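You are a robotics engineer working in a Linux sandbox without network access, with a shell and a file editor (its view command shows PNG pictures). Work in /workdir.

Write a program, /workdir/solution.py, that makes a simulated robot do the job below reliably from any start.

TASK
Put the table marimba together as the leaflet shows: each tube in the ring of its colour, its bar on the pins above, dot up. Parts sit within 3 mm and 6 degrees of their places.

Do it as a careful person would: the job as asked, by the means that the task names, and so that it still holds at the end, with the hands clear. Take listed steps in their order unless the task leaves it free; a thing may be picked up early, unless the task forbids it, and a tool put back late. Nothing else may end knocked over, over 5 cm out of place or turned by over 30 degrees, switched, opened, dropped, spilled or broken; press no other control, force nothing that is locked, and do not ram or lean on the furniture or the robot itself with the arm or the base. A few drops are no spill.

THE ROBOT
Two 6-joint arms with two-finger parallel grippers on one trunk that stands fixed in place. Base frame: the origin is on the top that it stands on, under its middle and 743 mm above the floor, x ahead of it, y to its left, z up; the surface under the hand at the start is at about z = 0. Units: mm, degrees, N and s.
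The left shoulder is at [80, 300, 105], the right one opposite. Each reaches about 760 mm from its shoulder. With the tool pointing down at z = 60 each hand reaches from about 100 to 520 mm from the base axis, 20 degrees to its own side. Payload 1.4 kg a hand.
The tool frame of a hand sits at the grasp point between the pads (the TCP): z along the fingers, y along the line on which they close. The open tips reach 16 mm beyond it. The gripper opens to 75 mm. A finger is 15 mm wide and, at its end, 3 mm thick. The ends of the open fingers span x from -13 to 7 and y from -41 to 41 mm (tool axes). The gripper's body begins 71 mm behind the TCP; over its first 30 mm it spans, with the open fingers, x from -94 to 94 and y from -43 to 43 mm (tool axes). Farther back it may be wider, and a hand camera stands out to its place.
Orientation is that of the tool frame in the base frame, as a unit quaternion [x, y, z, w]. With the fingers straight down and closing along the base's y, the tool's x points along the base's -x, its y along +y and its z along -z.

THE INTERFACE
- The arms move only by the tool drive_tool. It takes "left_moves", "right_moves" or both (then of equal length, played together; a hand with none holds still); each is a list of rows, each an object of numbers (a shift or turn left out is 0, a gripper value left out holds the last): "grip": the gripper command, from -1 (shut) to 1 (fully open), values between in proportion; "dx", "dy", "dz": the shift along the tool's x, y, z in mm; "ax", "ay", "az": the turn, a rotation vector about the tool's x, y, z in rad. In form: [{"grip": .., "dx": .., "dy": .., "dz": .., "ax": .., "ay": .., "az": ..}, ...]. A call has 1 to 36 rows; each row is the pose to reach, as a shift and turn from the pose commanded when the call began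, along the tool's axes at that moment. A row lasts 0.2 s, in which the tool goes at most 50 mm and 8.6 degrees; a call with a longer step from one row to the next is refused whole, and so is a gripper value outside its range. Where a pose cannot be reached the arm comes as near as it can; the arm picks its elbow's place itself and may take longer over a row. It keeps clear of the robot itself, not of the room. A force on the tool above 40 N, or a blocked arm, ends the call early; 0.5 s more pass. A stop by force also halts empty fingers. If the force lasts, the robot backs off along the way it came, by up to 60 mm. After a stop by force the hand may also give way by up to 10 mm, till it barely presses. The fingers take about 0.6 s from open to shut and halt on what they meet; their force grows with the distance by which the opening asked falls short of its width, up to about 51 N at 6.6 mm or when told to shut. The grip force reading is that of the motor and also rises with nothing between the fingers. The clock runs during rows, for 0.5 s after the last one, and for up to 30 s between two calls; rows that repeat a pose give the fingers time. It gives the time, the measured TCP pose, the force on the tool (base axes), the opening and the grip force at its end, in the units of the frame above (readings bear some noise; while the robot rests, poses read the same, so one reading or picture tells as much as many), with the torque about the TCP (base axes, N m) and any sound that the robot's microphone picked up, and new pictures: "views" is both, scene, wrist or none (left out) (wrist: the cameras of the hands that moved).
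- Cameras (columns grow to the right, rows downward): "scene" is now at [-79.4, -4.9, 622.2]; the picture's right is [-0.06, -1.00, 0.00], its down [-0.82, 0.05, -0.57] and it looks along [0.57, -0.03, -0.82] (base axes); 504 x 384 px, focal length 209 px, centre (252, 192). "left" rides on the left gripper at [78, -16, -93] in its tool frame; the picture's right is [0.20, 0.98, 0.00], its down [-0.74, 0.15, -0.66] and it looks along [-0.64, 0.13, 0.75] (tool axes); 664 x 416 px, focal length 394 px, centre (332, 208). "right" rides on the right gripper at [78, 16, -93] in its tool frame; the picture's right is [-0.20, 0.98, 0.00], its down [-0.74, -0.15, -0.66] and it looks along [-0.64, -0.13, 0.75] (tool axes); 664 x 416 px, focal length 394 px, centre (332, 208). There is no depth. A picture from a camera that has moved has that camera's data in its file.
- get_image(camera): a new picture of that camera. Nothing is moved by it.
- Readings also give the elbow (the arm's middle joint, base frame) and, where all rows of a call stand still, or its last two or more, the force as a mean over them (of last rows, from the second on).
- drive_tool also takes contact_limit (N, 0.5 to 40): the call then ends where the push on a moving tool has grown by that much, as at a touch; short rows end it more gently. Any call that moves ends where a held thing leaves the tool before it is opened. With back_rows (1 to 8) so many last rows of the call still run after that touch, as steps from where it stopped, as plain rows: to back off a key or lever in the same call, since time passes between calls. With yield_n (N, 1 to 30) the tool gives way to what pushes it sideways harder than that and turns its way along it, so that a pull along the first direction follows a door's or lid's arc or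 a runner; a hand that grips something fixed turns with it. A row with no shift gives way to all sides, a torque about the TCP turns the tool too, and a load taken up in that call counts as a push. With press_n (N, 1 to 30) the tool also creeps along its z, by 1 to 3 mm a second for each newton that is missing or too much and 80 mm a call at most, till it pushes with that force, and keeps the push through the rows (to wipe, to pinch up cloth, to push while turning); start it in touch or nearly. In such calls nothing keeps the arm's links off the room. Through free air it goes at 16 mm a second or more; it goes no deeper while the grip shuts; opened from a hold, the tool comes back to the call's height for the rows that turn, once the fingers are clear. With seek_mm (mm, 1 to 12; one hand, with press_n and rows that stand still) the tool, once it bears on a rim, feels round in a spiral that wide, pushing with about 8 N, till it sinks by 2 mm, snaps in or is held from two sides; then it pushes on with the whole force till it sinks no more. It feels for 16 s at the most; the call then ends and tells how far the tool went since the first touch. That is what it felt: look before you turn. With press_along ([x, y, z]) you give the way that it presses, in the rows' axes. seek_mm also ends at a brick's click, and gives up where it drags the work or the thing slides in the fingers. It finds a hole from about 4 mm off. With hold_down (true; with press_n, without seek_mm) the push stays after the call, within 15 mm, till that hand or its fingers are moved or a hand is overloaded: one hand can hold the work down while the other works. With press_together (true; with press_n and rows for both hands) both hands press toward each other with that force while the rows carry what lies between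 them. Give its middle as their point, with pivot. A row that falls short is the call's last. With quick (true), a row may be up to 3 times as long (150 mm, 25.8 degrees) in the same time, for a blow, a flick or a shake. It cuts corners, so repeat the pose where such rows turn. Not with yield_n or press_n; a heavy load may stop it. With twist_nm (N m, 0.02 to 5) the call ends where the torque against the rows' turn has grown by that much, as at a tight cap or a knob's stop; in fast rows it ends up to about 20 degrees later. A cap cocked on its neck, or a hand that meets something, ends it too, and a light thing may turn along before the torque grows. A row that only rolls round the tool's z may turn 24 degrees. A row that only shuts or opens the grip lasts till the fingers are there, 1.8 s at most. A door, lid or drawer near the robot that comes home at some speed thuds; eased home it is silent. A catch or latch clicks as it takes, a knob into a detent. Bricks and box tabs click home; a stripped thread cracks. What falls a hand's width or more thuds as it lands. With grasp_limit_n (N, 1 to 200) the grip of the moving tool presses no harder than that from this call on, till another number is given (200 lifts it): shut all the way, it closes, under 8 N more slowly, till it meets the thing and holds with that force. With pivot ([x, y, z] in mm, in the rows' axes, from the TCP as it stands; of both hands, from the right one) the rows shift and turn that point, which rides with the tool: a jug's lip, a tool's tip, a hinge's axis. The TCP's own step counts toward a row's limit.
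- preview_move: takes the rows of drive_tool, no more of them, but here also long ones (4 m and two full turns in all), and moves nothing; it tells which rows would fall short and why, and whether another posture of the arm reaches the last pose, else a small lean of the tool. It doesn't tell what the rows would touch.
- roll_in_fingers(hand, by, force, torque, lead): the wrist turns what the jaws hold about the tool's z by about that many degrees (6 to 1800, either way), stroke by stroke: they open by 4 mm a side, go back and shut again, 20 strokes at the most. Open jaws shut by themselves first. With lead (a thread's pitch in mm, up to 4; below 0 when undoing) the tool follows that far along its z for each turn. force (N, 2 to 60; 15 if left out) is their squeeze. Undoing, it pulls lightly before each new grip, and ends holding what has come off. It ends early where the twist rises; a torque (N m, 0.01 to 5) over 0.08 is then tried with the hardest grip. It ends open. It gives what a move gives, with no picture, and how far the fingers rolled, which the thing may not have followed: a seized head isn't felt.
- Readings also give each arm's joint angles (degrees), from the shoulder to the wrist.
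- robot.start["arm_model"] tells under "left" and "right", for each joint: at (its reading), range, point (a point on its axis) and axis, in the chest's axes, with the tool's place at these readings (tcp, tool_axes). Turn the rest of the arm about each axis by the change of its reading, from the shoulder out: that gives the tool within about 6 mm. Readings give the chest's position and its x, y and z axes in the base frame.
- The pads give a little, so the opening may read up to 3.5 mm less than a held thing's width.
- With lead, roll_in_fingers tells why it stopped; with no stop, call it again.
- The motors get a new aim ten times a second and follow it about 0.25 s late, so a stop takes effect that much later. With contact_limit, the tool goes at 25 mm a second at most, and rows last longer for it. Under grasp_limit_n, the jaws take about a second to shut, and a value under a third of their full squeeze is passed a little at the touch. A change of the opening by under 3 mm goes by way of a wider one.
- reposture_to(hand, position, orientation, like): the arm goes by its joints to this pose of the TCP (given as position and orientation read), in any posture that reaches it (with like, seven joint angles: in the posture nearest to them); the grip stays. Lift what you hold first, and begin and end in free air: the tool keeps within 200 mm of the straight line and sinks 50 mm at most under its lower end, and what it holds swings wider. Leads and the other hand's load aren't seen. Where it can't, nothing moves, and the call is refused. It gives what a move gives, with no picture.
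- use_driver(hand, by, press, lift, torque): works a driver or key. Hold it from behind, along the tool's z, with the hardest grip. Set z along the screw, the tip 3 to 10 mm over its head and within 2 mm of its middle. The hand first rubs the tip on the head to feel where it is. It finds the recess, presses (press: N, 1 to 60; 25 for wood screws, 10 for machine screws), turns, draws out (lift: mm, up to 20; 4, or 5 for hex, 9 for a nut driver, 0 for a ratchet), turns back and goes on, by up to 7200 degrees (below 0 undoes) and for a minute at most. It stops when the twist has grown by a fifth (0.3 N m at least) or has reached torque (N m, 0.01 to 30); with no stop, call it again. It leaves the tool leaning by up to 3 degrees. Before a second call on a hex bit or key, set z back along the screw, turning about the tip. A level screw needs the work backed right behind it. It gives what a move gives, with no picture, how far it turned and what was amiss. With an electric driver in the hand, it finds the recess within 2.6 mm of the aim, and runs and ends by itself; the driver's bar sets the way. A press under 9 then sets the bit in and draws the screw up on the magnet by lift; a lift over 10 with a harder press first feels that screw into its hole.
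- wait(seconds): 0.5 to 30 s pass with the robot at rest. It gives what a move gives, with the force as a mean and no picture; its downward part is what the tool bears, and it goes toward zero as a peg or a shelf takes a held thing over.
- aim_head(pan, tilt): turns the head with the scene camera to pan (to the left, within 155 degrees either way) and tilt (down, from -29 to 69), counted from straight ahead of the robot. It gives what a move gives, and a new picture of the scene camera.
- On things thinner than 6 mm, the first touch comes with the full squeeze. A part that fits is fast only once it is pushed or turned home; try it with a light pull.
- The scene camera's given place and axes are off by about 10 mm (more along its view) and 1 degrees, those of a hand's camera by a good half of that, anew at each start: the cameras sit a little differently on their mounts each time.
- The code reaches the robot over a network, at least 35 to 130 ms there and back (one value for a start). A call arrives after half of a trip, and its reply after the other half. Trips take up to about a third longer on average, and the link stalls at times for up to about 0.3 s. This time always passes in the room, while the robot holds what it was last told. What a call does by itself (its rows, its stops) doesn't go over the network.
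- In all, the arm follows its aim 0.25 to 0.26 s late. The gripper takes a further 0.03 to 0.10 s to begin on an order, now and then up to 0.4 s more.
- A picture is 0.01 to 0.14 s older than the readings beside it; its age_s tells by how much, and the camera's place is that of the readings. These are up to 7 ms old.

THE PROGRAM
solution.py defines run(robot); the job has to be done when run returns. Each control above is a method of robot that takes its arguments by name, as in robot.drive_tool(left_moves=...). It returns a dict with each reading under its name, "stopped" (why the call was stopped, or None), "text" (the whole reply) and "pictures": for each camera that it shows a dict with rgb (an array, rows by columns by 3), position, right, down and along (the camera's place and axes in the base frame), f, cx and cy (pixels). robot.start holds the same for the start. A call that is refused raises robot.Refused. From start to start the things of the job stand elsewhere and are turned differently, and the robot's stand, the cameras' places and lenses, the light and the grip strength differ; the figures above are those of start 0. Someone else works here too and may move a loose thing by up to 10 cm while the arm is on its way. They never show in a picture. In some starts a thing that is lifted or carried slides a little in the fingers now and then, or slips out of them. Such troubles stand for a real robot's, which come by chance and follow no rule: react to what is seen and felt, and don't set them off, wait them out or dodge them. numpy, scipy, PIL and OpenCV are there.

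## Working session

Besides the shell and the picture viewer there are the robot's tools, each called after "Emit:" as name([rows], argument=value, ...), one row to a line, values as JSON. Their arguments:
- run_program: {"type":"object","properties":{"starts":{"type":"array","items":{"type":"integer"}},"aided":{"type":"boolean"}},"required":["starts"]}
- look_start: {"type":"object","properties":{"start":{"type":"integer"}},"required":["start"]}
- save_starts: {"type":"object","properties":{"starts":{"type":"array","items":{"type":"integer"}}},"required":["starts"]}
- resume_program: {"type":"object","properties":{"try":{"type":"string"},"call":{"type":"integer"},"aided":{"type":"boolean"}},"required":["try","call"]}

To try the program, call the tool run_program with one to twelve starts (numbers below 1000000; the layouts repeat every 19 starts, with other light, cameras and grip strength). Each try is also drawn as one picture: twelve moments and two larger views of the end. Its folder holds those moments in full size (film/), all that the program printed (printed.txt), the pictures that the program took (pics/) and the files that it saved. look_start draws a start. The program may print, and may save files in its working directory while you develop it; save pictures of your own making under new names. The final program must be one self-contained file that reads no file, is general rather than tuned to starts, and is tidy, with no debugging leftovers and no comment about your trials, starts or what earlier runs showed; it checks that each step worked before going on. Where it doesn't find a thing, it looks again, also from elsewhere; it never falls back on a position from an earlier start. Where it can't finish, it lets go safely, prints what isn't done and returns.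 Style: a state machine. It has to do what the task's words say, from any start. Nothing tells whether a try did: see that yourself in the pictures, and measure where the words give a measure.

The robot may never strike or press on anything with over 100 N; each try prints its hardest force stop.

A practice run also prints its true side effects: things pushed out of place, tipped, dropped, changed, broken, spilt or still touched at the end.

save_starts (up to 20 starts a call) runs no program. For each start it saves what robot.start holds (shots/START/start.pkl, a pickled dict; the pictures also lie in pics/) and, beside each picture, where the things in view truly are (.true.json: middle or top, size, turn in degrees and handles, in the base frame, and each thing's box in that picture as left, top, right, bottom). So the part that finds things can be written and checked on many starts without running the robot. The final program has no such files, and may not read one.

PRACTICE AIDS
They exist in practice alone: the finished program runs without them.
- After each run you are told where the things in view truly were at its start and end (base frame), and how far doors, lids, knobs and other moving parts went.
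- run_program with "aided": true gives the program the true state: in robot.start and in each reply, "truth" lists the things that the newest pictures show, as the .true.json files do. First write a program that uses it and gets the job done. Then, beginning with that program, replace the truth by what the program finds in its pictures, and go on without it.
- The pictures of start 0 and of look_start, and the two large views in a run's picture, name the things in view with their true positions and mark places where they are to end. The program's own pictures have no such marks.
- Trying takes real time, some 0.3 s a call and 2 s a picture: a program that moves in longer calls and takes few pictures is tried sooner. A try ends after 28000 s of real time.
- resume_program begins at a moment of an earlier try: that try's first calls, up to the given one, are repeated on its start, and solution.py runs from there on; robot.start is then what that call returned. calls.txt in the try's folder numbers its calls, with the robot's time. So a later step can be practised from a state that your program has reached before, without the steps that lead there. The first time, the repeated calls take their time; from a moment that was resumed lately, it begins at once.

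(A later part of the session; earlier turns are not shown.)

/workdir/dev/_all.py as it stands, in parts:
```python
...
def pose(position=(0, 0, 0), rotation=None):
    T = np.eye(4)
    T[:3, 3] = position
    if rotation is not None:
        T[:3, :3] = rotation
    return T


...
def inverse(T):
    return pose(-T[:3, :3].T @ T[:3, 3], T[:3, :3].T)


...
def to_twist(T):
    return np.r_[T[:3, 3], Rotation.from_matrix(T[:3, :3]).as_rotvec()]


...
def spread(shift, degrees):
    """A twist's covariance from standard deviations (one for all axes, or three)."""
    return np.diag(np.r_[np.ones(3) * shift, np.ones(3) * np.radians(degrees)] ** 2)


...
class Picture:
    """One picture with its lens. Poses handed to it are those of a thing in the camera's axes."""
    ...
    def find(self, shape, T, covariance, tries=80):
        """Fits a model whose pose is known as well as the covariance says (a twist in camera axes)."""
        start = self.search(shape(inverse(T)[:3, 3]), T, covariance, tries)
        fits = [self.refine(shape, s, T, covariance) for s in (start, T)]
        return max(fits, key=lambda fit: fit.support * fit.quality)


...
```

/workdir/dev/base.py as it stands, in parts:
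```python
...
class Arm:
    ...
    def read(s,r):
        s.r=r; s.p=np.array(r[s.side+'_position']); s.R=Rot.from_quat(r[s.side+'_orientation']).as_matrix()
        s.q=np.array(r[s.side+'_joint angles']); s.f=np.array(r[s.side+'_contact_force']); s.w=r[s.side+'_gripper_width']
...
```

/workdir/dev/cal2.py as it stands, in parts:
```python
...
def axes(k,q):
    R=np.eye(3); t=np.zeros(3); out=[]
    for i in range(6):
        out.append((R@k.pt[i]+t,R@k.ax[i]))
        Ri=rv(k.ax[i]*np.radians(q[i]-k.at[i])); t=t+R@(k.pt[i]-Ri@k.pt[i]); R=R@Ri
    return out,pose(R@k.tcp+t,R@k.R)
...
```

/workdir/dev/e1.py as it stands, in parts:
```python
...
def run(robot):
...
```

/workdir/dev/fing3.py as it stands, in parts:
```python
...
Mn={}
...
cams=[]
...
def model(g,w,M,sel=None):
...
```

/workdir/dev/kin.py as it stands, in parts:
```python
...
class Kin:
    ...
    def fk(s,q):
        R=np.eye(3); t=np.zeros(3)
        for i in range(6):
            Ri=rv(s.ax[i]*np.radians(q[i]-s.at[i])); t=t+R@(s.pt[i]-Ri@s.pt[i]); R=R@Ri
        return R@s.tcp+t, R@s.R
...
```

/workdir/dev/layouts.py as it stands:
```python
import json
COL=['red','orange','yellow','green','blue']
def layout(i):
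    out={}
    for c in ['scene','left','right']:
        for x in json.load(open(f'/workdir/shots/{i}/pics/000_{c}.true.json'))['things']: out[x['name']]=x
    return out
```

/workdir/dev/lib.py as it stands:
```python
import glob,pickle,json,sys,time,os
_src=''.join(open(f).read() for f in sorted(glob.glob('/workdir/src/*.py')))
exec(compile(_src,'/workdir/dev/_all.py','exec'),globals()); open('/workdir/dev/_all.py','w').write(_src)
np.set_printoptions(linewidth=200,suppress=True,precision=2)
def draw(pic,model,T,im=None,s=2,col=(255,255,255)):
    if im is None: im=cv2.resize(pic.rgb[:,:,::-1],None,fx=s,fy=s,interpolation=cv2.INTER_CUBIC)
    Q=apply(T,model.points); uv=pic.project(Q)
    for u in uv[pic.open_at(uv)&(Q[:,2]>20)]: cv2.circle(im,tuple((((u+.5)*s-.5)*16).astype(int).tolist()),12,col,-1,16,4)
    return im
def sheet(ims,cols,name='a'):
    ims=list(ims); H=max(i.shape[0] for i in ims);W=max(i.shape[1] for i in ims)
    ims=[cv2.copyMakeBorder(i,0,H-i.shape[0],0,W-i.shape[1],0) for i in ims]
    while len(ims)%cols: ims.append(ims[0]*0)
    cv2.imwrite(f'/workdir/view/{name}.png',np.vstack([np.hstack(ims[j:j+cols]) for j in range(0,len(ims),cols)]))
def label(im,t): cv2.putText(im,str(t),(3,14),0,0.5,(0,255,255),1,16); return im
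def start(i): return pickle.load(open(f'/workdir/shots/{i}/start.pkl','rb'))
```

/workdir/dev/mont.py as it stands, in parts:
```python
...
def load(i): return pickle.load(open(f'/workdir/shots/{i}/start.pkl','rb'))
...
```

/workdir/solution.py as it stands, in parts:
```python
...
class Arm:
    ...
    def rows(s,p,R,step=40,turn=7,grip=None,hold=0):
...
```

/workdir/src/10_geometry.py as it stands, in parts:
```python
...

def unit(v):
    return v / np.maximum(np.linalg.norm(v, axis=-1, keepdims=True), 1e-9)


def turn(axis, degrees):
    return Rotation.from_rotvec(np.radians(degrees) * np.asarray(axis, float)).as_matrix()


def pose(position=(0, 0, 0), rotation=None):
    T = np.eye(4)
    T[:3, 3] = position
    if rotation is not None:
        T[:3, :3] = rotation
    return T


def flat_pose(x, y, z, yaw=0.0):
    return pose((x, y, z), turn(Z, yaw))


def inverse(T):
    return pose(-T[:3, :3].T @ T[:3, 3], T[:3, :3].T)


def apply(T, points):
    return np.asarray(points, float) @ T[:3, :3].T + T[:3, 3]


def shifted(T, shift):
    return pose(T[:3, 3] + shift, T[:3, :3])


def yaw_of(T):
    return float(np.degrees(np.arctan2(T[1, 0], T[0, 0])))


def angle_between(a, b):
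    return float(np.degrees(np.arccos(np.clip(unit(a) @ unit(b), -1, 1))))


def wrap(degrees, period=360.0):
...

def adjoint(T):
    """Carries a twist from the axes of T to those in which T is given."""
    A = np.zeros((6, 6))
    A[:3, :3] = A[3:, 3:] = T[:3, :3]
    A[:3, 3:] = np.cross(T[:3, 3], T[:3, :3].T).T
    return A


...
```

```bash
cd /workdir && cat dev/fing3.py dev/e1.py && cat dev/cal2.py && ls start0/pics shots/0 shots/0/pics runs/007_start18 && cat shots/0/pics/000_scene.true.json | head -60
```

```text
from lib import *
from scipy.optimize import least_squares
def tool(r,side): return pose(r[side+'_position'],Rotation.from_quat(r[side+'_orientation']).as_matrix())
# nominal mounts: mean over starts
Mn={}
for side in('left','right'):
    Ms=[inverse(tool(start(i),side))@Picture(start(i)['pictures'][side]).told for i in range(19)]
    Mn[side]=inverse(Ms[0]@from_twist(np.mean([to_twist(inverse(Ms[0])@m) for m in Ms],0))); print(side,inverse(Mn[side]).round(4).tolist(), np.std([m[:3,3] for m in Ms],0))
cams=[]
for run in('007_start18','007_start7'):
    L=pickle.load(open(f'/workdir/runs/{run}/log.pkl','rb'))
    for side in('left','right'):
        E=[e['r'] for e in L if e['side']==side and e['r']['pictures']]
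        cams.append((side,[(Picture(r['pictures'][side]),r[side+'_gripper_width']) for r in E[-5:]+E[0:16:4]]))
for i in range(19):
    if i not in(7,18):
        for side in('left','right'): s=start(i); cams.append((side,[(Picture(s['pictures'][side]),s[side+'_gripper_width'])]))
DARK=np.array([-1,0,0.])
g0=np.array([[7.4,2.5,8],[8,6.6,-19],[11,23,-62],[1,0,8],[-14,0,-5],[-40,0,-48],[7.4,0,8.5],[9,0,-20]],float)
def model(g,w,M,sel=None):
    eye=inverse(M)[:3,3]; parts=[]
    for s in(1,-1):
        P=np.c_[g[:,0],s*(w/2+g[:,1]),g[:,2]]
        def seg(a,b,o,n,lo=0.05,hi=.9):
            t=np.linspace(lo,hi,n)[:,None]; parts.append(edges(P[a]+t*(P[b]-P[a]),unit(P[b]-P[a]),o,DARK,2.))
        seg(0,1,s*Y,10,0.05,.8); seg(1,2,s*Y,16,.15,.8)
        if w>10:
            if (s*eye[1]<w/2-6):seg(3,4,-X,6,.15,.85); seg(4,5,-X,12,.15,.8)
            elif s*eye[1]>w/2+3: seg(6,7,-s*Y,8)
        parts.append(edges(np.array([(P[0]+P[6])/2]),Y,Z,DARK,12.))
    return joined(parts)
g=g0.copy(); Ms=[]
for side,pics in cams:
    pic,w=pics[0] if len(pics)==1 else pics[4]
    f=pic.find(lambda eye:model(g,w,Mn[side]),Mn[side],spread(4,.5)); Ms.append(f.pose)
for reach in(6,4,3,2,2):
    meas=[]
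    for (side,pics),M in zip(cams,Ms):
        mm=[]
        for pic,w in pics:
            m=model(g,w,M); uv,n,wt,_=pic.trace(m,M); m=m._replace(step=m.step*0); off,mer=pic.nearest_edges(m,uv,n,reach)
            mm.append((uv+off[:,None]*n,n,np.sqrt(wt)*(mer>.3)*pic.open_at(uv)))
        meas.append(mm)
    def rc(g,c,d):
        side,pics=cams[c]; M=from_twist(d)@Ms[c]
        e=np.concatenate([((pic.project(apply(M,model(g,w,Ms[c]).points))-m)*n).sum(1)*wt for (pic,w),(m,n,wt) in zip(pics,meas[c])])
        return e,to_twist(M@inverse(Mn[side]))/np.r_[4,4,4,.007,.007,.007]
    for it in range(2):
        N=24+6*len(cams); H=np.zeros((N,N)); b=np.zeros(N); H[:24,:24]+=np.eye(24)/9; b[:24]-=(g-g0).ravel()/9
        for c in range(len(cams)):
            e,p=rc(g,c,np.zeros(6)); r0=np.r_[e,p]; w=np.r_[1/(1+(e/(reach/3))**2)**2,np.ones(6)]
            J=np.array([(np.concatenate(rc(g+1e-3*v[:24].reshape(8,3),c,v[24:]*1e-5))-r0)/(1e-3 if k<24 else 1e-5) for k,v in enumerate(np.eye(30))]).T
            ix=np.r_[0:24,24+6*c:30+6*c]; H[np.ix_(ix,ix)]+=J.T@(w[:,None]*J); b[ix]-=J.T@(w*r0)
        x=np.linalg.solve(H,b); g=g+x[:24].reshape(8,3); Ms=[from_twist(x[24+6*c:30+6*c])@M for c,M in enumerate(Ms)]
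    print(reach,g.round(1).tolist(),np.median([np.median(np.abs(rc(g,c,np.zeros(6))[0])) for c in range(len(cams))]))
d=np.array([to_twist(M@inverse(Mn[c[0]])) for c,M in zip(cams,Ms)])*[1,1,1,57.3,57.3,57.3]; print(d[:4]); print(d.mean(0),d.std(0))
sheet([draw(cams[c][1][k][0],model(g,cams[c][1][k][1],Ms[c]),Ms[c],s=1) for c,k in((0,1),(0,3),(3,2),(8,0))],2)
BODY=np.array([[x,y,z] for x in(-94,94) for y in(-43,43) for z in(-71,-101)]+[[x,y,16] for x in(-13,7) for y in(-41,41)])
def run(robot):
    rng=np.random.default_rng(1)
    fr=[t for t in robot.start['truth'] if 'frame' in t['name']][0]; c=np.array(fr['centre'][:2])
    arms={}
    for side in('left','right'):
        A=arms[side]=Arm(robot,side); A.k=Kin(robot.start,side)
        pmove(A,A.cp+[-60,0,130],down(0,30)); jmove(A,[-60,-20,80,60,90,0])
    for pan,tilt in[(0,55),(25,55),(-25,55),(0,69)]:
        LOG.append(dict(side='scene',r=robot.aim_head(pan=pan,tilt=tilt)))
    for side,A in arms.items():
        k=A.k; sg=k.sg; cam=np.array([78,-16*sg,-93.]); al=np.array([-0.64,0.13*sg,0.75])
        def low(q):
            p,R=k.fk(q); return (p+BODY@R.T)[:,2].min()
        Q=[]
        while len(Q)<16:
            q=rng.uniform([-20,-30,25,30,30,-110],[80,60,130,84,150,110])
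            p,R=k.fk(q); o=p+R@cam; a=R@al
            if not 195<low(q)<270 or a[2]>-0.35 or p[0]<180: continue
            hit=o+a*(126-o[2])/a[2]
            if np.linalg.norm(hit[:2]-c)<80: Q.append(q)
        Q.sort(key=lambda q:q[5]); cur=k.ik(A.cp,A.cR)
        def go(q,views='wrist'):
            nonlocal cur
            if min(low(cur+(q-cur)*t) for t in np.linspace(0,1,20))<185:
                jmove(A,(cur+q)/2-[0,5,10,10,0,0])
            jmove(A,q,views=views); cur=q
        for q in Q: go(q)
        q=Q[10]; go(q)
        for j in range(6):
            for s in(1,-1):
                go(q+np.eye(6)[j]*s*3,'none'); go(q)
        for g in(0.5,0,-0.5,-1,1): jmove(A,q,grip=g,views='wrist')
        go(np.array([-60,-20,80,60,90,0.]),'none')
    save()
from lib import *
from kin import Kin, rv
from scipy.optimize import least_squares
D=pickle.load(open('/tmp/cal1.pkl','rb'))
def axes(k,q):
    R=np.eye(3); t=np.zeros(3); out=[]
    for i in range(6):
        out.append((R@k.pt[i]+t,R@k.ax[i]))
        Ri=rv(k.ax[i]*np.radians(q[i]-k.at[i])); t=t+R@(k.pt[i]-Ri@k.pt[i]); R=R@Ri
    return out,pose(R@k.tcp+t,R@k.R)
for (run,side),(F,rec) in D.items():
    k=Kin(start(int(run.split('start')[1])),side)
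    rows=[]
    for e,f in rec:
        q=np.array(e['r'][side+'_joint angles'])[[0,1,3,4,5,6]]; pic=Picture(e['r']['pictures'][side])
        ax,T=axes(k,q); Ti=inverse(pic.told)
        J=np.array([-adjoint(Ti)@np.r_[np.cross(p,a),a] for p,a in ax]).T*np.pi/180
        d=to_twist(f[0]@inverse(Ti@F))
        # gravity torques
        ms=[(1,(ax[1][0]+ax[2][0])/2,1.3),(2,(ax[2][0]+ax[3][0])/2,1.0),(3,ax[4][0],.45),(4,ax[5][0],.4),(5,apply(T,[-35,0,-75]),.6)]
        tau=np.array([sum(np.cross(c-ax[j][0],[0,0,-9.81e-3*m])@ax[j][1] for l,c,m in ms if l>=j) for j in range(6)])
        rows.append((q,J,d,f[1],tau,Ti@F))
    print(run,side)
    for mode in ['off','off+sag','off+sag+sign']:
        def A(r):
            q,J,d,H,tau,T=r
            cols=[np.eye(6),J,adjoint(T)[:,[0,1,2,5]]]
            cols+=[J*tau*('sag' in mode),J*np.tanh(tau/0.03)*('sign' in mode)]
            return np.hstack(cols)
        sd=np.r_[[4]*3,[.008]*3,[2]*6,.3,.3,.5,.005,[1]*6,[1]*6]
        P=np.diag(1/sd**2); b=np.zeros(len(sd))
        for r in rows[:16]:
            W=np.linalg.inv(np.linalg.inv(r[3])+spread(.3,.1)); P=P+A(r).T@W@A(r); b+=A(r).T@W@r[2]
        x=np.linalg.solve(P,b); res=np.array([r[2]-A(r)@x for r in rows])
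        at=np.array([adjoint(inverse(pose((0,0,130))))@e for e in res])
        print(' ',mode,'rms',np.sqrt((at[:16,:3]**2).mean(0)),np.degrees(np.sqrt((res[:16,3:]**2).mean(0))),'cam',x[:3],np.degrees(x[3:6]),'off',x[6:12])
    print('   frame',x[12:16],'sag',x[16:22],'sign',x[22:28],'tau',rows[0][4])
    if run.endswith('7') and side=='right':
        for r,e in zip(rows,res): print(r[0].round(0),np.linalg.solve(r[1],e))
runs/007_start18:
calls.txt
film
film.png
log.pkl
pics
printed.txt
solution.py

shots/0:
pics
start.pkl

shots/0/pics:
000_left.json
000_left.png
000_left.true.json
000_right.json
000_right.png
000_right.true.json
000_scene.json
000_scene.png
000_scene.true.json

start0/pics:
000_left.json
000_left.png
000_right.json
000_right.png
000_scene.json
000_scene.png
{"time_s": 0.0, "things": [{"name": "marimba frame", "centre": [446.0, -158.0, 81.0], "size": [328.0, 170.0, 162.0], "yaw": -176.0, "tilt": 0, "foot_top_z": [0.0, 162.0], "box": [258, 110, 326, 207]}, {"name": "red-collared tube", "centre": [357.0, 382.0, 53.0], "size": [36.0, 36.0, 106.0], "yaw": 31.0, "tilt": 0, "foot_top_z": [0.0, 106.0], "box": [120, 173, 144, 198]}, {"name": "red-dotted bar", "centre": [499.0, -381.0, 8.0], "size": [36.0, 190.0, 15.0], "yaw": -178.0, "tilt": 0, "foot_top_z": [0.0, 15.0], "box": [314, 148, 364, 161]}, {"name": "orange-dotted bar", "centre": [373.0, 74.0, 8.0], "size": [36.0, 179.0, 15.0], "yaw": 47.0, "tilt": 0, "foot_top_z": [0.0, 15.0], "box": [204, 168, 245, 206]}, {"name": "yellow-collared tube", "centre": [96.0, 148.0, 40.0], "size": [36.0, 36.0, 79.0], "yaw": 60.0, "tilt": 0, "foot_top_z": [0.0, 79.0], "box": [186, 250, 204, 270]}, {"name": "yellow-dotted bar", "centre": [136.0, -136.0, 8.0], "size": [36.0, 168.0, 15.0], "yaw": 49.0, "tilt": 0, "foot_top_z":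 [0.0, 15.0], "box": [273, 221, 313, 272]}, {"name": "green-collared tube", "centre": [222.0, 273.0, 35.0], "size": [36.0, 36.0, 70.0], "yaw": -114.0, "tilt": 0, "foot_top_z": [0.0, 70.0], "box": [150, 213, 169, 232]}, {"name": "green-dotted bar", "centre": [352.0, -369.0, 8.0], "size": [36.0, 157.0, 15.0], "yaw": 160.0, "tilt": 0, "foot_top_z": [0.0, 15.0], "box": [324, 174, 370, 193]}, {"name": "blue-dotted bar", "centre": [144.0, 1.0, 8.0], "size": [36.0, 146.0, 15.0], "yaw": -70.0, "tilt": 0, "foot_top_z": [0.0, 15.0], "box": [234, 222, 264, 271]}, {"name": "leaflet", "centre": [636.0, 218.0, 133.0], "size": [420.0, 193.0, 265.0], "yaw": -88.0, "tilt": 0, "foot_top_z": [0.0, 265.0], "box": [131, 67, 243, 159]}, {"name": "beeswax tin lid", "centre": [660.0, -340.0, 27.0], "size": [81.0, 81.0, 10.0], "yaw": -90.0, "tilt": 0, "foot_top_z": [22.0, 32.0]}, {"name": "beeswax tin", "centre": [660.0, -340.0, 15.0], "size": [72.0, 72.0, 30.0], "yaw": -90.0, "tilt": 0, "foot_top_z": [0.0, 30.0]}, {"name": "marimba mallet", "centre": [640.0, -520.0, 11.0], "size": [26.0, 221.0, 22.0], "yaw": -86.0, "tilt": 0, "foot_top_z": [0.0, 22.0], "box": [351, 112, 369, 144]}, {"name": "marimba mallet", "centre": [640.0, -570.0, 11.0], "size": [26.0, 221.0, 22.0], "yaw": -95.0, "tilt": 0, "foot_top_z": [0.0, 22.0], "box": [362, 112, 373, 133]}]}
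```

View /workdir/start0/pics/000_scene.png

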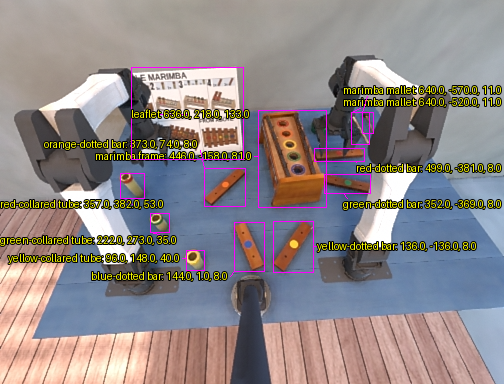

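View /workdir/start0/pics/000_left.png

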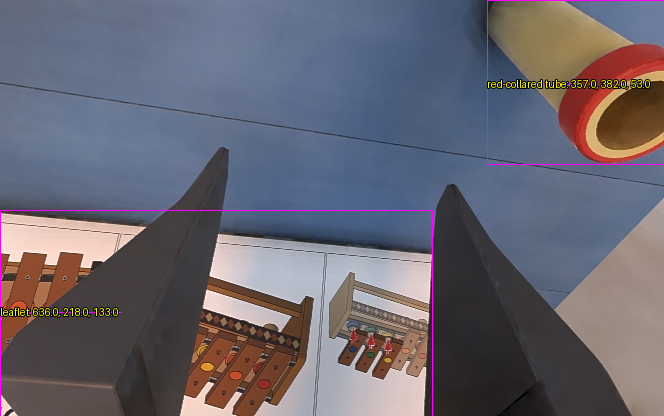

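```bash
cd /workdir/dev && python - <<'E'
s=open('fing3.py').read()
s=s.replace("def model(g,w,M,sel=None):\n    eye=inverse(M)[:3,3]; parts=[]","def model(g,w,eye):\n    parts=[]")
s=s.replace("f=pic.find(lambda eye:model(g,w,Mn[side]),Mn[side],spread(4,.5)); Ms.append(f.pose)","f=pic.find(lambda eye:model(g,w,inverse(Mn[side])[:3,3]),Mn[side],spread(4,.5)); Ms.append(f.pose)\nEY=[inverse(M)[:3,3] for M in Ms]")
s=s.replace("for (side,pics),M in zip(cams,Ms):","for (side,pics),M,ey in zip(cams,Ms,EY):").replace("m=model(g,w,M);","m=model(g,w,ey);").replace("model(g,w,Ms[c]).points","model(g,w,EY[c]).points").replace("model(g,cams[c][1][k][1],Ms[c])","model(g,cams[c][1][k][1],EY[c])")
open('fing3.py','w').write(s)
E
time python fing3.py; python - <<'E'
from layouts import *
for i in range(19):
    L=layout(i); print(i,[(k[:8],v['centre'][:2],v['yaw']) for k,v in L.items() if k in('leaflet','marimba frame')])
E
```

```text
left [[0.2028, -0.7384, -0.6432, 77.5859], [0.9792, 0.1529, 0.1331, -16.051], [0.0, -0.6568, 0.754, -92.8302], [0.0, 0.0, 0.0, 1.0]] [0.29 0.2  0.26]
right [[-0.2024, -0.7384, -0.6433, 77.389], [0.9793, -0.153, -0.1326, 16.0517], [-0.0005, -0.6568, 0.7541, -94.1152], [0.0, 0.0, 0.0, 1.0]] [0.74 0.53 0.21]
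6 [[7.0, 2.7, 11.4], [7.7, 7.1, -15.7], [8.4, 25.7, -61.7], [-2.1, -0.1, 13.1], [-14.3, -0.2, -0.0], [-51.2, 1.9, -43.8], [8.4, -0.5, 9.6], [8.0, 0.2, -20.1]] 0.10497074952673541
4 [[7.0, 2.9, 11.0], [7.4, 7.3, -15.5], [7.5, 26.2, -60.7], [-3.1, -0.1, 12.3], [-15.6, -0.1, -1.5], [-50.2, 2.3, -39.8], [8.0, -0.6, 10.9], [7.8, 0.7, -20.0]] 0.09009878117932474
3 [[6.9, 3.1, 10.8], [7.3, 7.4, -15.4], [7.4, 26.3, -60.5], [-3.5, -0.0, 12.1], [-16.2, 0.0, -1.9], [-49.7, 2.3, -39.1], [8.1, -0.5, 11.2], [7.7, 0.7, -20.0]] 0.07927145164194185
2 [[6.9, 3.1, 10.6], [7.2, 7.5, -15.4], [7.3, 26.3, -60.5], [-3.6, 0.0, 12.0], [-16.3, 0.1, -1.9], [-49.6, 2.3, -39.0], [8.3, -0.5, 11.1], [8.0, 0.8, -20.0]] 0.07337895224176914
2 [[6.9, 3.1, 10.7], [7.2, 7.5, -15.4], [7.3, 26.3, -60.6], [-3.5, 0.0, 12.1], [-16.4, 0.1, -1.9], [-49.7, 2.3, -39.1], [8.2, -0.4, 11.1], [8.1, 0.7, -20.0]] 0.0793353090289835
[[ 0.5  16.09  5.86 -0.5   0.22  0.07]
 [ 4.15 -1.15  7.46  0.   -0.11 -0.53]
 [ 3.35 -2.84  0.87  0.59 -0.22  0.24]
 [-3.86 -3.11 -0.3   0.01 -0.13  0.23]]
[-0.53 -0.1   1.55  0.01 -0.07 -0.13] [3.47 4.17 5.69 0.26 0.19 0.29]
0 [('marimba ', [446.0, -158.0], -176.0), ('leaflet', [636.0, 218.0], -88.0)]
1 [('marimba ', [350.0, 183.0], 156.0), ('leaflet', [661.0, 557.0], -98.0)]
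2 [('marimba ', [336.0, -14.0], -89.0), ('leaflet', [632.0, 389.0], -90.0)]
3 [('marimba ', [289.0, 115.0], 89.0), ('leaflet', [676.0, 394.0], -91.0)]
4 [('marimba ', [513.0, -133.0], 179.0), ('leaflet', [632.0, 273.0], -96.0)]
5 [('marimba ', [292.0, 183.0], -91.0), ('leaflet', [682.0, 544.0], -83.0)]
6 [('marimba ', [329.0, 47.0], 177.0), ('leaflet', [685.0, 334.0], -86.0)]
7 [('marimba ', [306.0, 0.0], 104.0), ('leaflet', [663.0, 294.0], -86.0)]
8 [('marimba ', [531.0, 205.0], 3.0)]
9 [('marimba ', [251.0, 77.0], 175.0), ('leaflet', [602.0, 420.0], -99.0)]
10 [('marimba ', [333.0, 160.0], -177.0)]
11 [('marimba ', [319.0, 69.0], -102.0), ('leaflet', [685.0, 422.0], -85.0)]
12 [('marimba ', [290.0, 153.0], -1.0), ('leaflet', [620.0, 567.0], -87.0)]
13 [('marimba ', [247.0, 30.0], -9.0), ('leaflet', [602.0, 269.0], -99.0)]
14 [('marimba ', [450.0, -81.0], 176.0), ('leaflet', [576.0, 350.0], -92.0)]
15 [('marimba ', [260.0, -42.0], -44.0), ('leaflet', [682.0, 219.0], -93.0)]
16 [('marimba ', [528.0, -8.0], 0.0), ('leaflet', [674.0, 327.0], -82.0)]
17 [('marimba ', [391.0, 192.0], -127.0)]
18 [('marimba ', [320.0, -10.0], -2.0), ('leaflet', [654.0, 297.0], -89.0)]
real	0m29.512s
user	0m28.563s
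sys	0m1.073s
```

View /workdir/view/a.png

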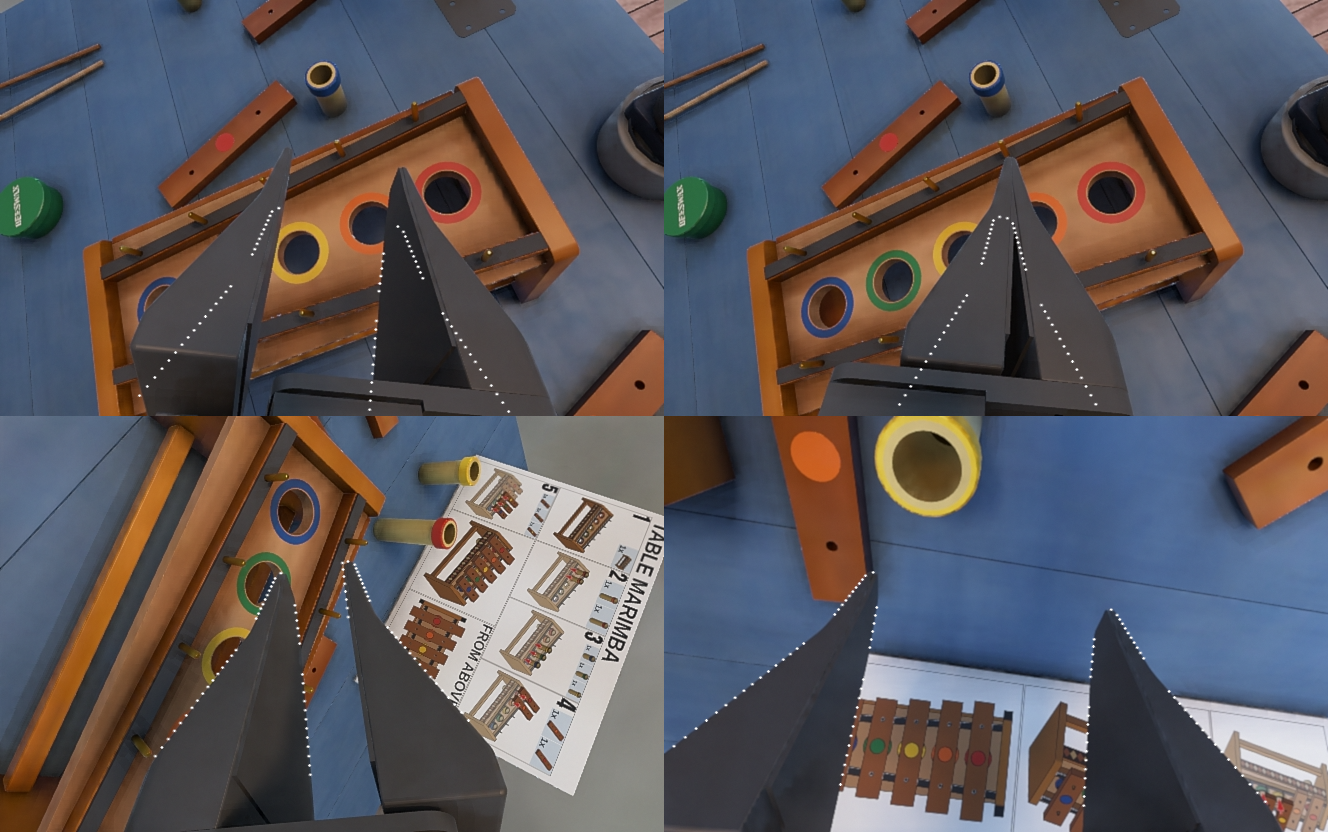

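```bash
cd /workdir/dev && cat > k1.py <<'E'
from lib import *
from kin import Kin
def tool(r,side): return pose(r[side+'_position'],Rotation.from_quat(r[side+'_orientation']).as_matrix())
for run in('007_start18','007_start7'):
    L=pickle.load(open(f'/workdir/runs/{run}/log.pkl','rb')); st=start(int(run.split('start')[1]))
    for side in('left','right'):
        k=Kin(st,side); A=[];B=[];C=[]
        for e in L:
            if e['side']==side and e['r']['pictures']:
                r=e['r']; F=pose(*k.fk(np.array(r[side+'_joint angles'])[[0,1,3,4,5,6]])); T=tool(r,side); c=Picture(r['pictures'][side]).told
                A.append(to_twist(inverse(F)@T)*[1,1,1,57.3,57.3,57.3]); B.append((inverse(F)@c)[:3,3]); C.append((inverse(T)@c)[:3,3])
        print(run,side,'T-F',np.mean(A[:16],0),np.std(A[:16],0),'cam-F',np.mean(B[:16],0),np.std(B[:16],0),'cam-T',np.mean(C[:16],0),np.std(C[:16],0))
        if side=='left': print(np.c_[A,B,C][[0,1,2,3,16,17,18,19,20,21,22,-3,-2,-1]])
print(st['arm_model']['left']); print(L[5]['r']['text']); print({k:v for k,v in L[5]['r']['pictures'].get('scene',{}).items() if k!='rgb'})
E
python k1.py
```

```text
007_start18 left T-F [ 0.15  0.1   0.03 -0.02  0.01  0.02] [0.25 0.31 0.25 0.05 0.05 0.06] cam-F [ 77.34 -15.89 -92.92] [0.18 0.19 0.25] cam-T [ 77.19 -15.97 -92.95] [0.2  0.23 0.23]
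[[  0.14   0.15  -0.06  -0.1   -0.01  -0.01  77.15 -16.02 -93.07  77.   -16.   -93.05]
 [  0.1    0.45  -0.66  -0.1    0.04   0.05  77.27 -15.93 -93.38  77.22 -16.27 -92.69]
 [ -0.36   0.43   0.05  -0.04  -0.01  -0.02  77.16 -15.94 -93.03  77.5  -16.28 -93.1 ]
 [  0.18   0.24  -0.14  -0.06   0.07   0.02  77.2  -15.76 -93.28  77.12 -15.93 -93.07]
 [ -0.19   0.18   0.24  -0.05  -0.03  -0.11  77.02 -15.9  -92.74  77.19 -15.85 -93.05]
 [ -0.01   0.15   0.44  -0.03   0.09  -0.03  77.11 -16.03 -92.61  77.28 -16.08 -92.94]
 [  0.49   0.33   0.22  -0.09   0.02   0.01  77.51 -15.77 -92.89  77.05 -15.97 -93.11]
 [  0.37   0.19   0.01   0.08  -0.04   0.11  77.51 -15.79 -92.86  77.04 -16.25 -92.89]
 [  0.41   0.17   0.38  -0.07   0.01   0.1   77.69 -15.73 -92.63  77.27 -15.91 -93.02]
 [  0.     0.11   0.37  -0.04   0.02   0.06  77.15 -16.05 -92.67  77.16 -16.16 -93.02]
 [ -0.18  -0.06   0.19  -0.08   0.08  -0.04  76.86 -16.25 -92.77  77.18 -15.99 -92.88]
 [  0.21   0.23   0.41  -0.     0.05   0.04  77.08 -16.01 -92.79  76.94 -16.29 -93.14]
 [ -0.01  -0.01   0.08   0.07   0.    -0.01  76.84 -16.15 -93.04  76.86 -16.24 -93.09]
 [ -0.05   0.05   0.25  -0.05   0.01  -0.12  76.92 -16.18 -92.98  77.02 -15.98 -93.23]]
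007_start18 right T-F [ 0.11 -0.03 -0.02  0.    0.   -0.02] [0.17 0.24 0.28 0.07 0.06 0.08] cam-F [ 77.84  16.19 -93.73] [0.64 0.61 0.4 ] cam-T [ 77.73  16.24 -93.69] [0.59 0.62 0.37]
007_start7 left T-F [-0.02  0.06  0.03 -0.01  0.02  0.03] [0.23 0.21 0.18 0.06 0.06 0.04] cam-F [ 77.15 -15.91 -93.13] [0.32 0.47 0.2 ] cam-T [ 77.19 -15.99 -93.14] [0.27 0.45 0.16]
[[ -0.25   0.33  -0.    -0.01  -0.04   0.02  76.74 -15.9  -93.16  76.91 -16.22 -93.21]
 [ -0.06   0.36  -0.22  -0.06   0.05   0.05  76.76 -16.27 -93.58  76.89 -16.59 -93.31]
 [ -0.46  -0.2    0.16   0.05  -0.     0.04  76.95 -16.41 -92.93  77.39 -16.34 -93.08]
 [ -0.23   0.15  -0.28  -0.1   -0.04   0.06  76.85 -16.5  -93.43  77.01 -16.57 -93.23]
 [ -0.15   0.03   0.     0.07  -0.     0.    77.18 -15.55 -93.11  77.32 -15.69 -93.1 ]
 [  0.27   0.1   -0.2    0.05   0.     0.01  77.38 -15.58 -93.29  77.11 -15.79 -93.08]
 [  0.27  -0.11  -0.2    0.06   0.04  -0.02  77.46 -15.76 -93.29  77.26 -15.73 -93.02]
 [ -0.24   0.12   0.12  -0.03  -0.01  -0.03  77.22 -15.31 -93.04  77.45 -15.34 -93.18]
 [ -0.51   0.04   0.14   0.01  -0.06  -0.07  76.96 -15.75 -93.01  77.38 -15.72 -93.24]
 [ -0.09   0.24   0.29  -0.06   0.01  -0.09  76.9  -15.81 -93.07  77.03 -15.83 -93.36]
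 [  0.13   0.1    0.21  -0.03  -0.01   0.1   77.26 -15.58 -93.01  77.08 -15.76 -93.25]
 [  0.07   0.04   0.04   0.03   0.02  -0.06  77.16 -15.43 -93.    77.13 -15.43 -93.01]
 [ -0.1   -0.04  -0.16   0.03   0.02  -0.06  76.9  -15.46 -93.16  77.06 -15.39 -92.96]
 [ -0.04  -0.12   0.01   0.03   0.02  -0.06  77.01 -15.54 -93.12  77.1  -15.39 -93.09]]
007_start7 right T-F [-0.12  0.03  0.01  0.    0.    0.02] [0.21 0.18 0.16 0.06 0.06 0.06] cam-F [ 77.32  16.51 -93.64] [0.61 0.83 0.28] cam-T [ 77.44  16.45 -93.66] [0.61 0.86 0.35]
{'at': [0.51, 24.84, 0.0, 74.44, 81.24, 89.55, 0.54], 'range': [[-148.0, 173.0], [-88.0, 118.0], [0.0, 0.0], [2.0, 175.0], [-88.0, 88.0], [2.0, 178.0], [-118.0, 118.0]], 'point': [[60.0, 300.0, -40.9], [80.0, 299.8, 0.0], [80.0, 299.8, 0.0], [190.9, 298.8, 239.6], [442.4, 296.6, 259.3], [481.2, 296.2, 185.0], [441.4, 296.3, 150.0]], 'axis': [[0.0, 0.0, -1.0], [0.0089, 1.0, 0.0], [0.0, 0.0, 0.0], [0.0089, 1.0, 0.0], [0.0089, 1.0, 0.0], [0.9999, -0.0089, -0.0091], [0.0092, 0.0077, 0.9999]], 'slides': [False, False, False, False, False, False, False], 'tcp': [396.2, 295.3, 19.4], 'tool_axes': [[-1.0, -0.0005, 0.0092], [-0.0006, 1.0, -0.0077], [-0.0092, -0.0077, -0.9999]]}
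time: 11.9
left_position: [208.5, 558.9, 360.7]
left_orientation: [-0.437, 0.756, 0.244, 0.422]
left_contact_force: [0.3, 0.3, 0.8]
left_moment: [0.02, 0.04, 0.01]
left_gripper_width: 75.0
left_gripper_force: 0.1
left_joint angles: [-60.2, -19.6, 0.0, 80.8, 60.6, 89.9, -0.1]
left_elbow: [26.1, 239.5, 353.0]
right_position: [209.9, -558.3, 363.9]
right_orientation: [0.437, 0.754, -0.245, 0.424]
right_contact_force: [-0.3, 0.7, -1.1]
right_moment: [0.03, 0.02, -0.04]
right_gripper_width: 75.2
right_gripper_force: 0.0
right_joint angles: [-59.8, -19.4, 0.0, 80.0, 60.7, 90.2, 0.3]
right_elbow: [28.7, -240.7, 357.1]
chest position: [0.1, 0.1, 105.0]
chest axes: [[1.0, 0.0, 0.0], [0.0, 1.0, 0.0], [0.0, 0.0, 1.0]]
head pan, tilt: [24.9, 55.0]
{'position': array([-86.8,  34. , 622.2]), 'right': array([ 0.42, -0.91,  0.  ]), 'down': array([-0.74, -0.35, -0.57]), 'along': array([ 0.52,  0.24, -0.82]), 'f': 189.1, 'cx': 252.0, 'cy': 192.0, 'age_s': 0.029}
```

```bash
cd /workdir/dev && python - <<'E'
from lib import *
from layouts import layout
for i in range(19):
    s=start(i); print(i,s['left_position'],s['right_position'],s['head pan, tilt'],s['pictures']['scene']['f'])
sheet([label(start(i)['pictures']['scene']['rgb'][:,:,::-1].copy(),i) for i in (17,8,10,16,1,12)],3)
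E
```

```text
0 [396.4, 295.8, 121.7] [397.3, -295.9, 125.0] [-3.5, 55.0] 208.6
1 [396.5, 295.5, 123.5] [397.8, -295.9, 120.6] [18.9, 57.5] 217.5
2 [397.3, 295.3, 126.1] [392.3, -295.6, 126.2] [-4.4, 62.6] 205.2
3 [396.5, 295.8, 124.3] [396.9, -295.4, 121.1] [23.0, 60.5] 217.0
4 [396.6, 296.0, 121.1] [166.4, -539.6, 123.8] [-9.7, 50.8] 219.2
5 [396.7, 295.5, 126.7] [396.6, -295.8, 127.1] [12.8, 53.9] 248.6
6 [397.1, 295.1, 121.7] [397.2, -295.5, 124.9] [3.6, 57.7] 231.3
7 [396.5, 295.3, 124.5] [393.7, -296.0, 127.9] [-2.6, 55.0] 189.1
8 [161.0, 542.1, 133.9] [396.2, -296.0, 125.1] [13.8, 53.1] 239.3
9 [396.9, 295.8, 122.1] [392.4, -295.8, 125.9] [6.2, 57.2] 215.9
10 [198.6, 526.2, 133.5] [396.9, -296.2, 132.3] [11.0, 56.9] 207.7
11 [396.1, 295.6, 132.5] [394.2, -295.5, 132.5] [5.6, 60.5] 218.1
12 [397.6, 295.2, 121.6] [396.0, -296.0, 125.0] [13.7, 54.1] 193.3
13 [398.0, 295.6, 113.9] [397.6, -295.3, 124.4] [-4.7, 60.3] 203.1
14 [397.2, 295.4, 120.8] [397.0, -295.7, 124.3] [-3.3, 50.1] 197.4
15 [397.2, 295.7, 121.5] [398.1, -295.2, 124.2] [-3.7, 55.7] 211.1
16 [396.7, 295.8, 111.7] [396.7, -295.8, 124.5] [-9.1, 54.6] 256.9
17 [160.9, 542.0, 130.3] [397.2, -295.8, 124.4] [17.2, 63.7] 211.7
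18 [397.2, 295.9, 120.7] [397.1, -295.6, 123.8] [-3.7, 58.2] 215.5
```

View /workdir/view/a.png

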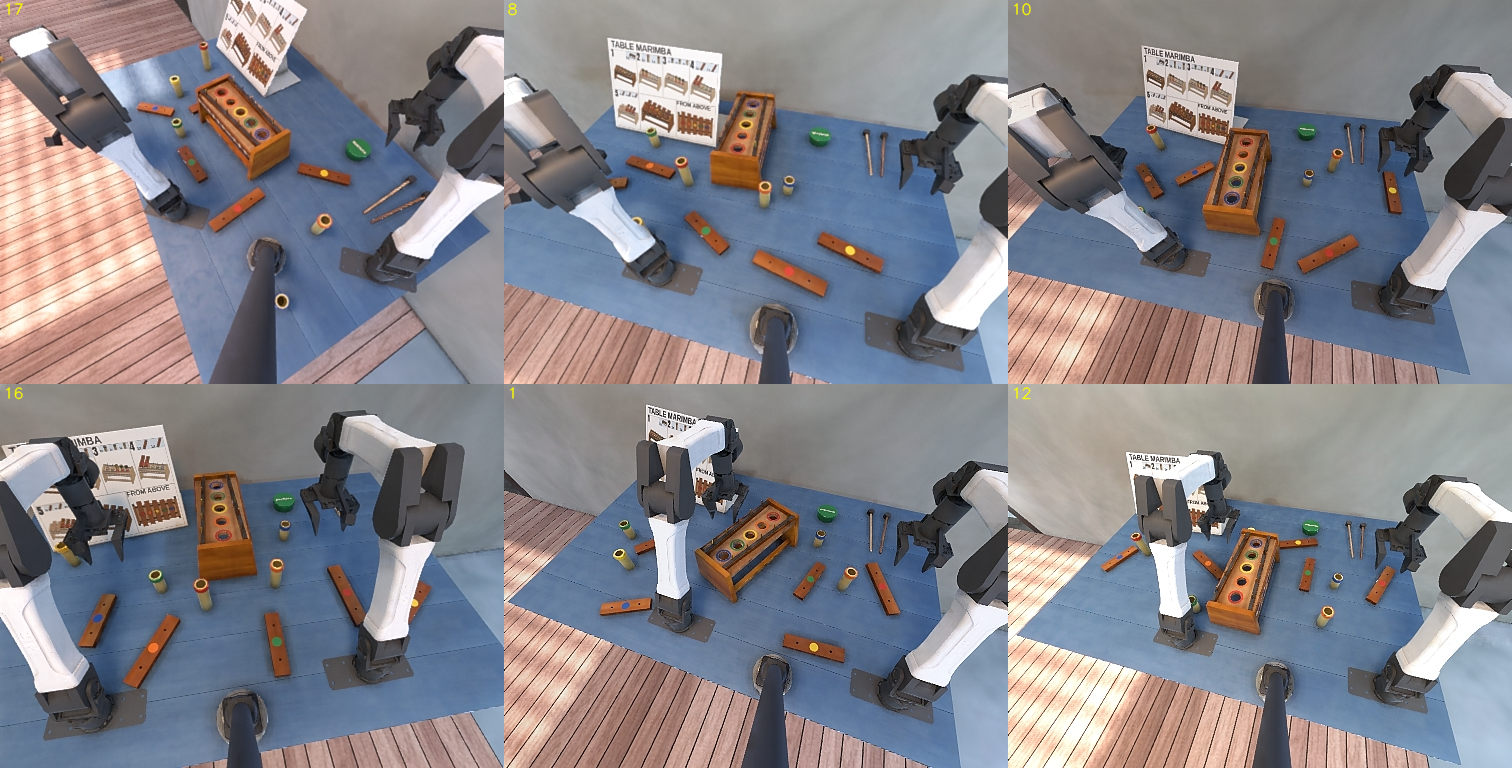

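```bash
cd /workdir && python - <<'E'
s=open('src/10_geometry.py').read()
a=s.index('def unit(v):'); b=s.index('def adjoint(T):')
s=s[:a]+'''def unit(v):
    return v / np.maximum(np.linalg.norm(v, axis=-1, keepdims=True), 1e-9)


def skew(v):
    return np.cross(np.eye(3), v)


def turn(axis, degrees):
    """The rotation, or the rotations, about a unit axis."""
    a, K = np.radians(degrees)[..., None, None], skew(axis)
    return np.eye(3) + np.sin(a) * K + (1 - np.cos(a)) * (K @ K)


def pose(position=(0, 0, 0), rotation=np.eye(3)):
    T = np.zeros(np.broadcast_shapes(np.shape(position)[:-1], np.shape(rotation)[:-2]) + (4, 4))
    T[..., :3, :3], T[..., :3, 3], T[..., 3, 3] = rotation, position, 1
    return T


def turned(axis, degrees):
    return pose(rotation=turn(axis, degrees))


def flat_pose(x, y, z, yaw=0.0):
    return pose(np.stack(np.broadcast_arrays(x, y, z), axis=-1), turn(Z, yaw))


def inverse(T):
    return np.linalg.inv(T)


def apply(T, points):
    points = np.asarray(points, float)
    shift = T[..., :3, 3] if points.ndim == 1 else T[..., None, :3, 3]
    return points @ np.swapaxes(T[..., :3, :3], -1, -2) + shift


def yaw_of(T):
    return np.degrees(np.arctan2(T[..., 1, 0], T[..., 0, 0]))


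def angle_between(a, b):
    return np.degrees(np.arccos(np.clip((unit(a) * unit(b)).sum(axis=-1), -1, 1)))


def wrap(degrees, period=360.0):
    return (degrees + period / 2) % period - period / 2


def screw_matrix(spin):
    a, K = max(np.linalg.norm(spin), 1e-4), skew(spin)
    return np.eye(3) + (1 - np.cos(a)) / a ** 2 * K + (a - np.sin(a)) / a ** 3 * (K @ K)


def from_twist(twist):
    """The pose that a screw motion (shift in mm, turn in rad) leads to."""
    return pose(screw_matrix(twist[3:]) @ twist[:3], Rotation.from_rotvec(twist[3:]).as_matrix())


def to_twist(T):
    spin = Rotation.from_matrix(T[:3, :3]).as_rotvec()
    return np.r_[np.linalg.solve(screw_matrix(spin), T[:3, 3]), spin]


'''+s[b:]
s=s.replace("A[:3, 3:] = np.cross(T[:3, 3], T[:3, :3].T).T","A[:3, 3:] = skew(T[:3, 3]) @ T[:3, :3]")
open('src/10_geometry.py','w').write(s)
E
cat > src/40_chain.py <<'E'


# ---------------------------------------------------------------- the arms

JOINTS = [0, 1, 3, 4, 5, 6]


class Chain:
    """An arm's kinematics. A posture is six joint angles; the methods take one or many."""

    def __init__(self, start, side):
        model = start["arm_model"][side]
        chest = np.array(start["chest position"])
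        at, points = np.array(model["at"])[JOINTS], np.array(model["point"])[JOINTS] + chest
        tool = pose(model["tcp"] + chest, np.array(model["tool_axes"]).T)
        wrist = points[5] + tool[:3, 2] * ((points[4] - points[5]) @ tool[:3, 2])
        forearm = points[3] - points[2]
        self.sign = 1 if side == "left" else -1
        self.low, self.high = np.array(model["range"])[JOINTS].T
        self.foot = np.array([points[0, 0], points[0, 1], points[1, 2]])
        self.shoulder = np.linalg.norm((points[1] - points[0])[:2])
        self.lengths = np.linalg.norm([points[2] - points[1], forearm, wrist - points[3]], axis=1)
        self.bend = at[1] + at[2] - angle_between(forearm, Z)
        self.tip = -apply(inverse(tool), wrist)
        self.axes = np.array([-self.sign * Z, Y, Y, Y, -self.sign * X, -self.sign * Z])

    def links(self, q):
        """The poses of the six links, each with its origin on its joint, and of the tool."""
        angles = np.asarray(q, float) + [0, 0, -self.bend, self.bend, -90, 0]
        shifts = [self.foot, self.shoulder * X, *(length * Z for length in self.lengths), 0 * Z]
        T, result = np.eye(4), []
        for j in range(6):
            T = T @ pose(shifts[j], turn(self.axes[j], angles[..., j]))
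            result.append(T)
        return result + [T @ pose(self.tip)]

    def tool(self, q):
        return self.links(q)[6]

    def jacobian(self, q):
        """The tool's twist in base axes for a degree of each joint."""
        columns = [adjoint(T)[:, 3:] @ axis for T, axis in zip(self.links(q), self.axes)]
        return np.radians(np.array(columns).T)

    def solve(self, T):
        """The posture for a tool pose, elbow up; not a number where the arm is too short."""
        upper, fore, short = self.lengths
        wrist = apply(T, -self.tip) - self.foot
        heading = np.arctan2(wrist[..., 1], wrist[..., 0])
        R = turn(Z, -np.degrees(heading)) @ T[..., :3, :3]
        pitch = np.arctan2(R[..., 0, 2], R[..., 2, 2]) % (2 * np.pi)
        lean = np.degrees(np.arcsin(np.clip(R[..., 1, 2], -1, 1)))
        R = turn(X, lean) @ turn(Y, -np.degrees(pitch)) @ R
        out = np.hypot(wrist[..., 0], wrist[..., 1]) - self.shoulder - short * np.sin(pitch)
        up = wrist[..., 2] - short * np.cos(pitch)
        cosine = (out ** 2 + up ** 2 - upper ** 2 - fore ** 2) / (2 * upper * fore)
        fold = np.arccos(np.where(np.abs(cosine) <= 1, cosine, np.nan))
        lift = np.degrees(np.arctan2(out, up) - np.arctan2(fore * np.sin(fold), upper + fore * np.cos(fold)))
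        elbow = np.degrees(fold) + self.bend
        return np.stack([-self.sign * np.degrees(heading), lift, elbow, np.degrees(pitch) - lift - elbow,
                         90 + self.sign * lean, -self.sign * yaw_of(R)], axis=-1)

    def margin(self, q):
        """Degrees to the nearest joint limit, the stretched elbow counted as one."""
        room = np.minimum(q - self.low, self.high - q).min(axis=-1)
        return np.nan_to_num(np.minimum(room, (q[..., 2] - self.bend - 8) / 2), nan=-90.0)

    def posture(self, reply, side):
        """The joint readings, made finer with the tool's position, which has more digits."""
        q = np.array(reply[side + "_joint angles"], float)[JOINTS]
        place = self.tool(q)[:3, 3]
        J = self.jacobian(q)
        J = J[:3] - skew(place) @ J[3:]
        return q + J.T @ np.linalg.solve(J @ J.T + 25 * np.eye(3), reply[side + "_position"] - place)
E
cat > dev/k2.py <<'E'
from lib import *
def tool(r,side): return pose(r[side+'_position'],Rotation.from_quat(r[side+'_orientation']).as_matrix())
for run in('007_start18','007_start7'):
    L=pickle.load(open(f'/workdir/runs/{run}/log.pkl','rb')); st=start(int(run.split('start')[1]))
    for side in('left','right'):
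        k=Chain(st,side); A=[];B=[]
        for e in L:
            if e['side']==side:
                r=e['r']; q=np.array(r[side+'_joint angles'])[JOINTS]; T=tool(r,side)
                A.append(to_twist(inverse(k.tool(q))@T)*[1,1,1,57.3,57.3,57.3]); B.append(k.solve(k.tool(q))-q)
        print(run,side,np.mean(A,0),np.std(A,0),np.abs(B).max(),k.lengths,k.bend,k.tip,k.foot,k.shoulder)
Q=np.random.uniform(k.low,k.high,(10000,6)); t=time.time(); k.solve(k.tool(Q)); print(time.time()-t)
E
cd dev && python k2.py
cat > e2.py <<'E'
import pickle
def run(robot):
    LOG=[]
    side='left'; k=Chain(robot.start,side); aim=k.posture(robot.start,side)
    def go(q,hold=0,tag=''):
        nonlocal aim
        q=np.array(q,float); n=int(max(1,np.ceil(np.abs(q-aim).max()/4)))
        T0=inverse(k.tool(aim)); rows=[]
        for t in list(np.arange(1,n+1)/n)+[1]*hold:
            D=T0@k.tool(aim+(q-aim)*t); rows.append(dict(zip(['dx','dy','dz','ax','ay','az'],map(float,np.r_[D[:3,3],Rotation.from_matrix(D[:3,:3]).as_rotvec()]))))
        r=robot.drive_tool(left_moves=rows); aim=q; LOG.append((tag,q,k.posture(r,side),r['time'],r['left_contact_force']))
    go(aim-[0,25,0,0,0,0])
    for n,(r,z,p) in enumerate([(230,230,25),(360,230,30),(480,230,45)]):
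        q0=k.solve(pose((60+r,300,z))@turned(Y,180-p)); q0[4]+=10; q0[5]+=20; q0[0]=-25
        go(q0-3); go(q0,2)
        for s in [.15]*4+[-.15]*18+[.15]*18+[-2.5,2.5,-2.5,2.5,-1.5,1.5]+[.5]*3: go(aim+s,1,n)
        r=robot.wait(seconds=5); LOG.append((n,aim,k.posture(r,side),r['time'],r['left_contact_force']))
    pickle.dump(LOG,open('log.pkl','wb'))
E
cat ../src/10_geometry.py ../src/40_chain.py e2.py > ../solution.py
```

```text
007_start18 left [ 0.14  0.09  0.11 -0.02  0.01  0.01] [0.23 0.24 0.22 0.06 0.05 0.06] 4.263256414560601e-14 [264.04 252.22  74.05] 13.759836564673648 [ 43.99  -0.06 166.23] [ 60.1 300.1 105. ] 20.000999975001243
007_start18 right [ 0.03 -0.12 -0.07  0.   -0.01  0.01] [0.19 0.19 0.23 0.06 0.06 0.07] 5.684341886080802e-14 [264.08 252.21  73.96] 13.741044962741967 [ 43.96   0.05 166.29] [  60.1 -299.9  105. ] 20.000999975001243
007_start7 left [ 0.01  0.01  0.03  0.01  0.   -0.  ] [0.23 0.18 0.18 0.06 0.05 0.07] 4.263256414560601e-14 [264.02 252.28  73.94] 13.758663736533123 [ 43.99   0.03 166.38] [ 60.1 300.1 105. ] 20.000999975001243
007_start7 right [ 0.03 -0.02 -0.1  -0.01  0.01  0.01] [0.25 0.21 0.19 0.06 0.06 0.07] 4.263256414560601e-14 [264.03 252.25  74.01] 13.758676144109629 [ 44.07   0.   166.29] [  60.1 -299.9  105. ] 20.000999975001243
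0.031708478927612305
```

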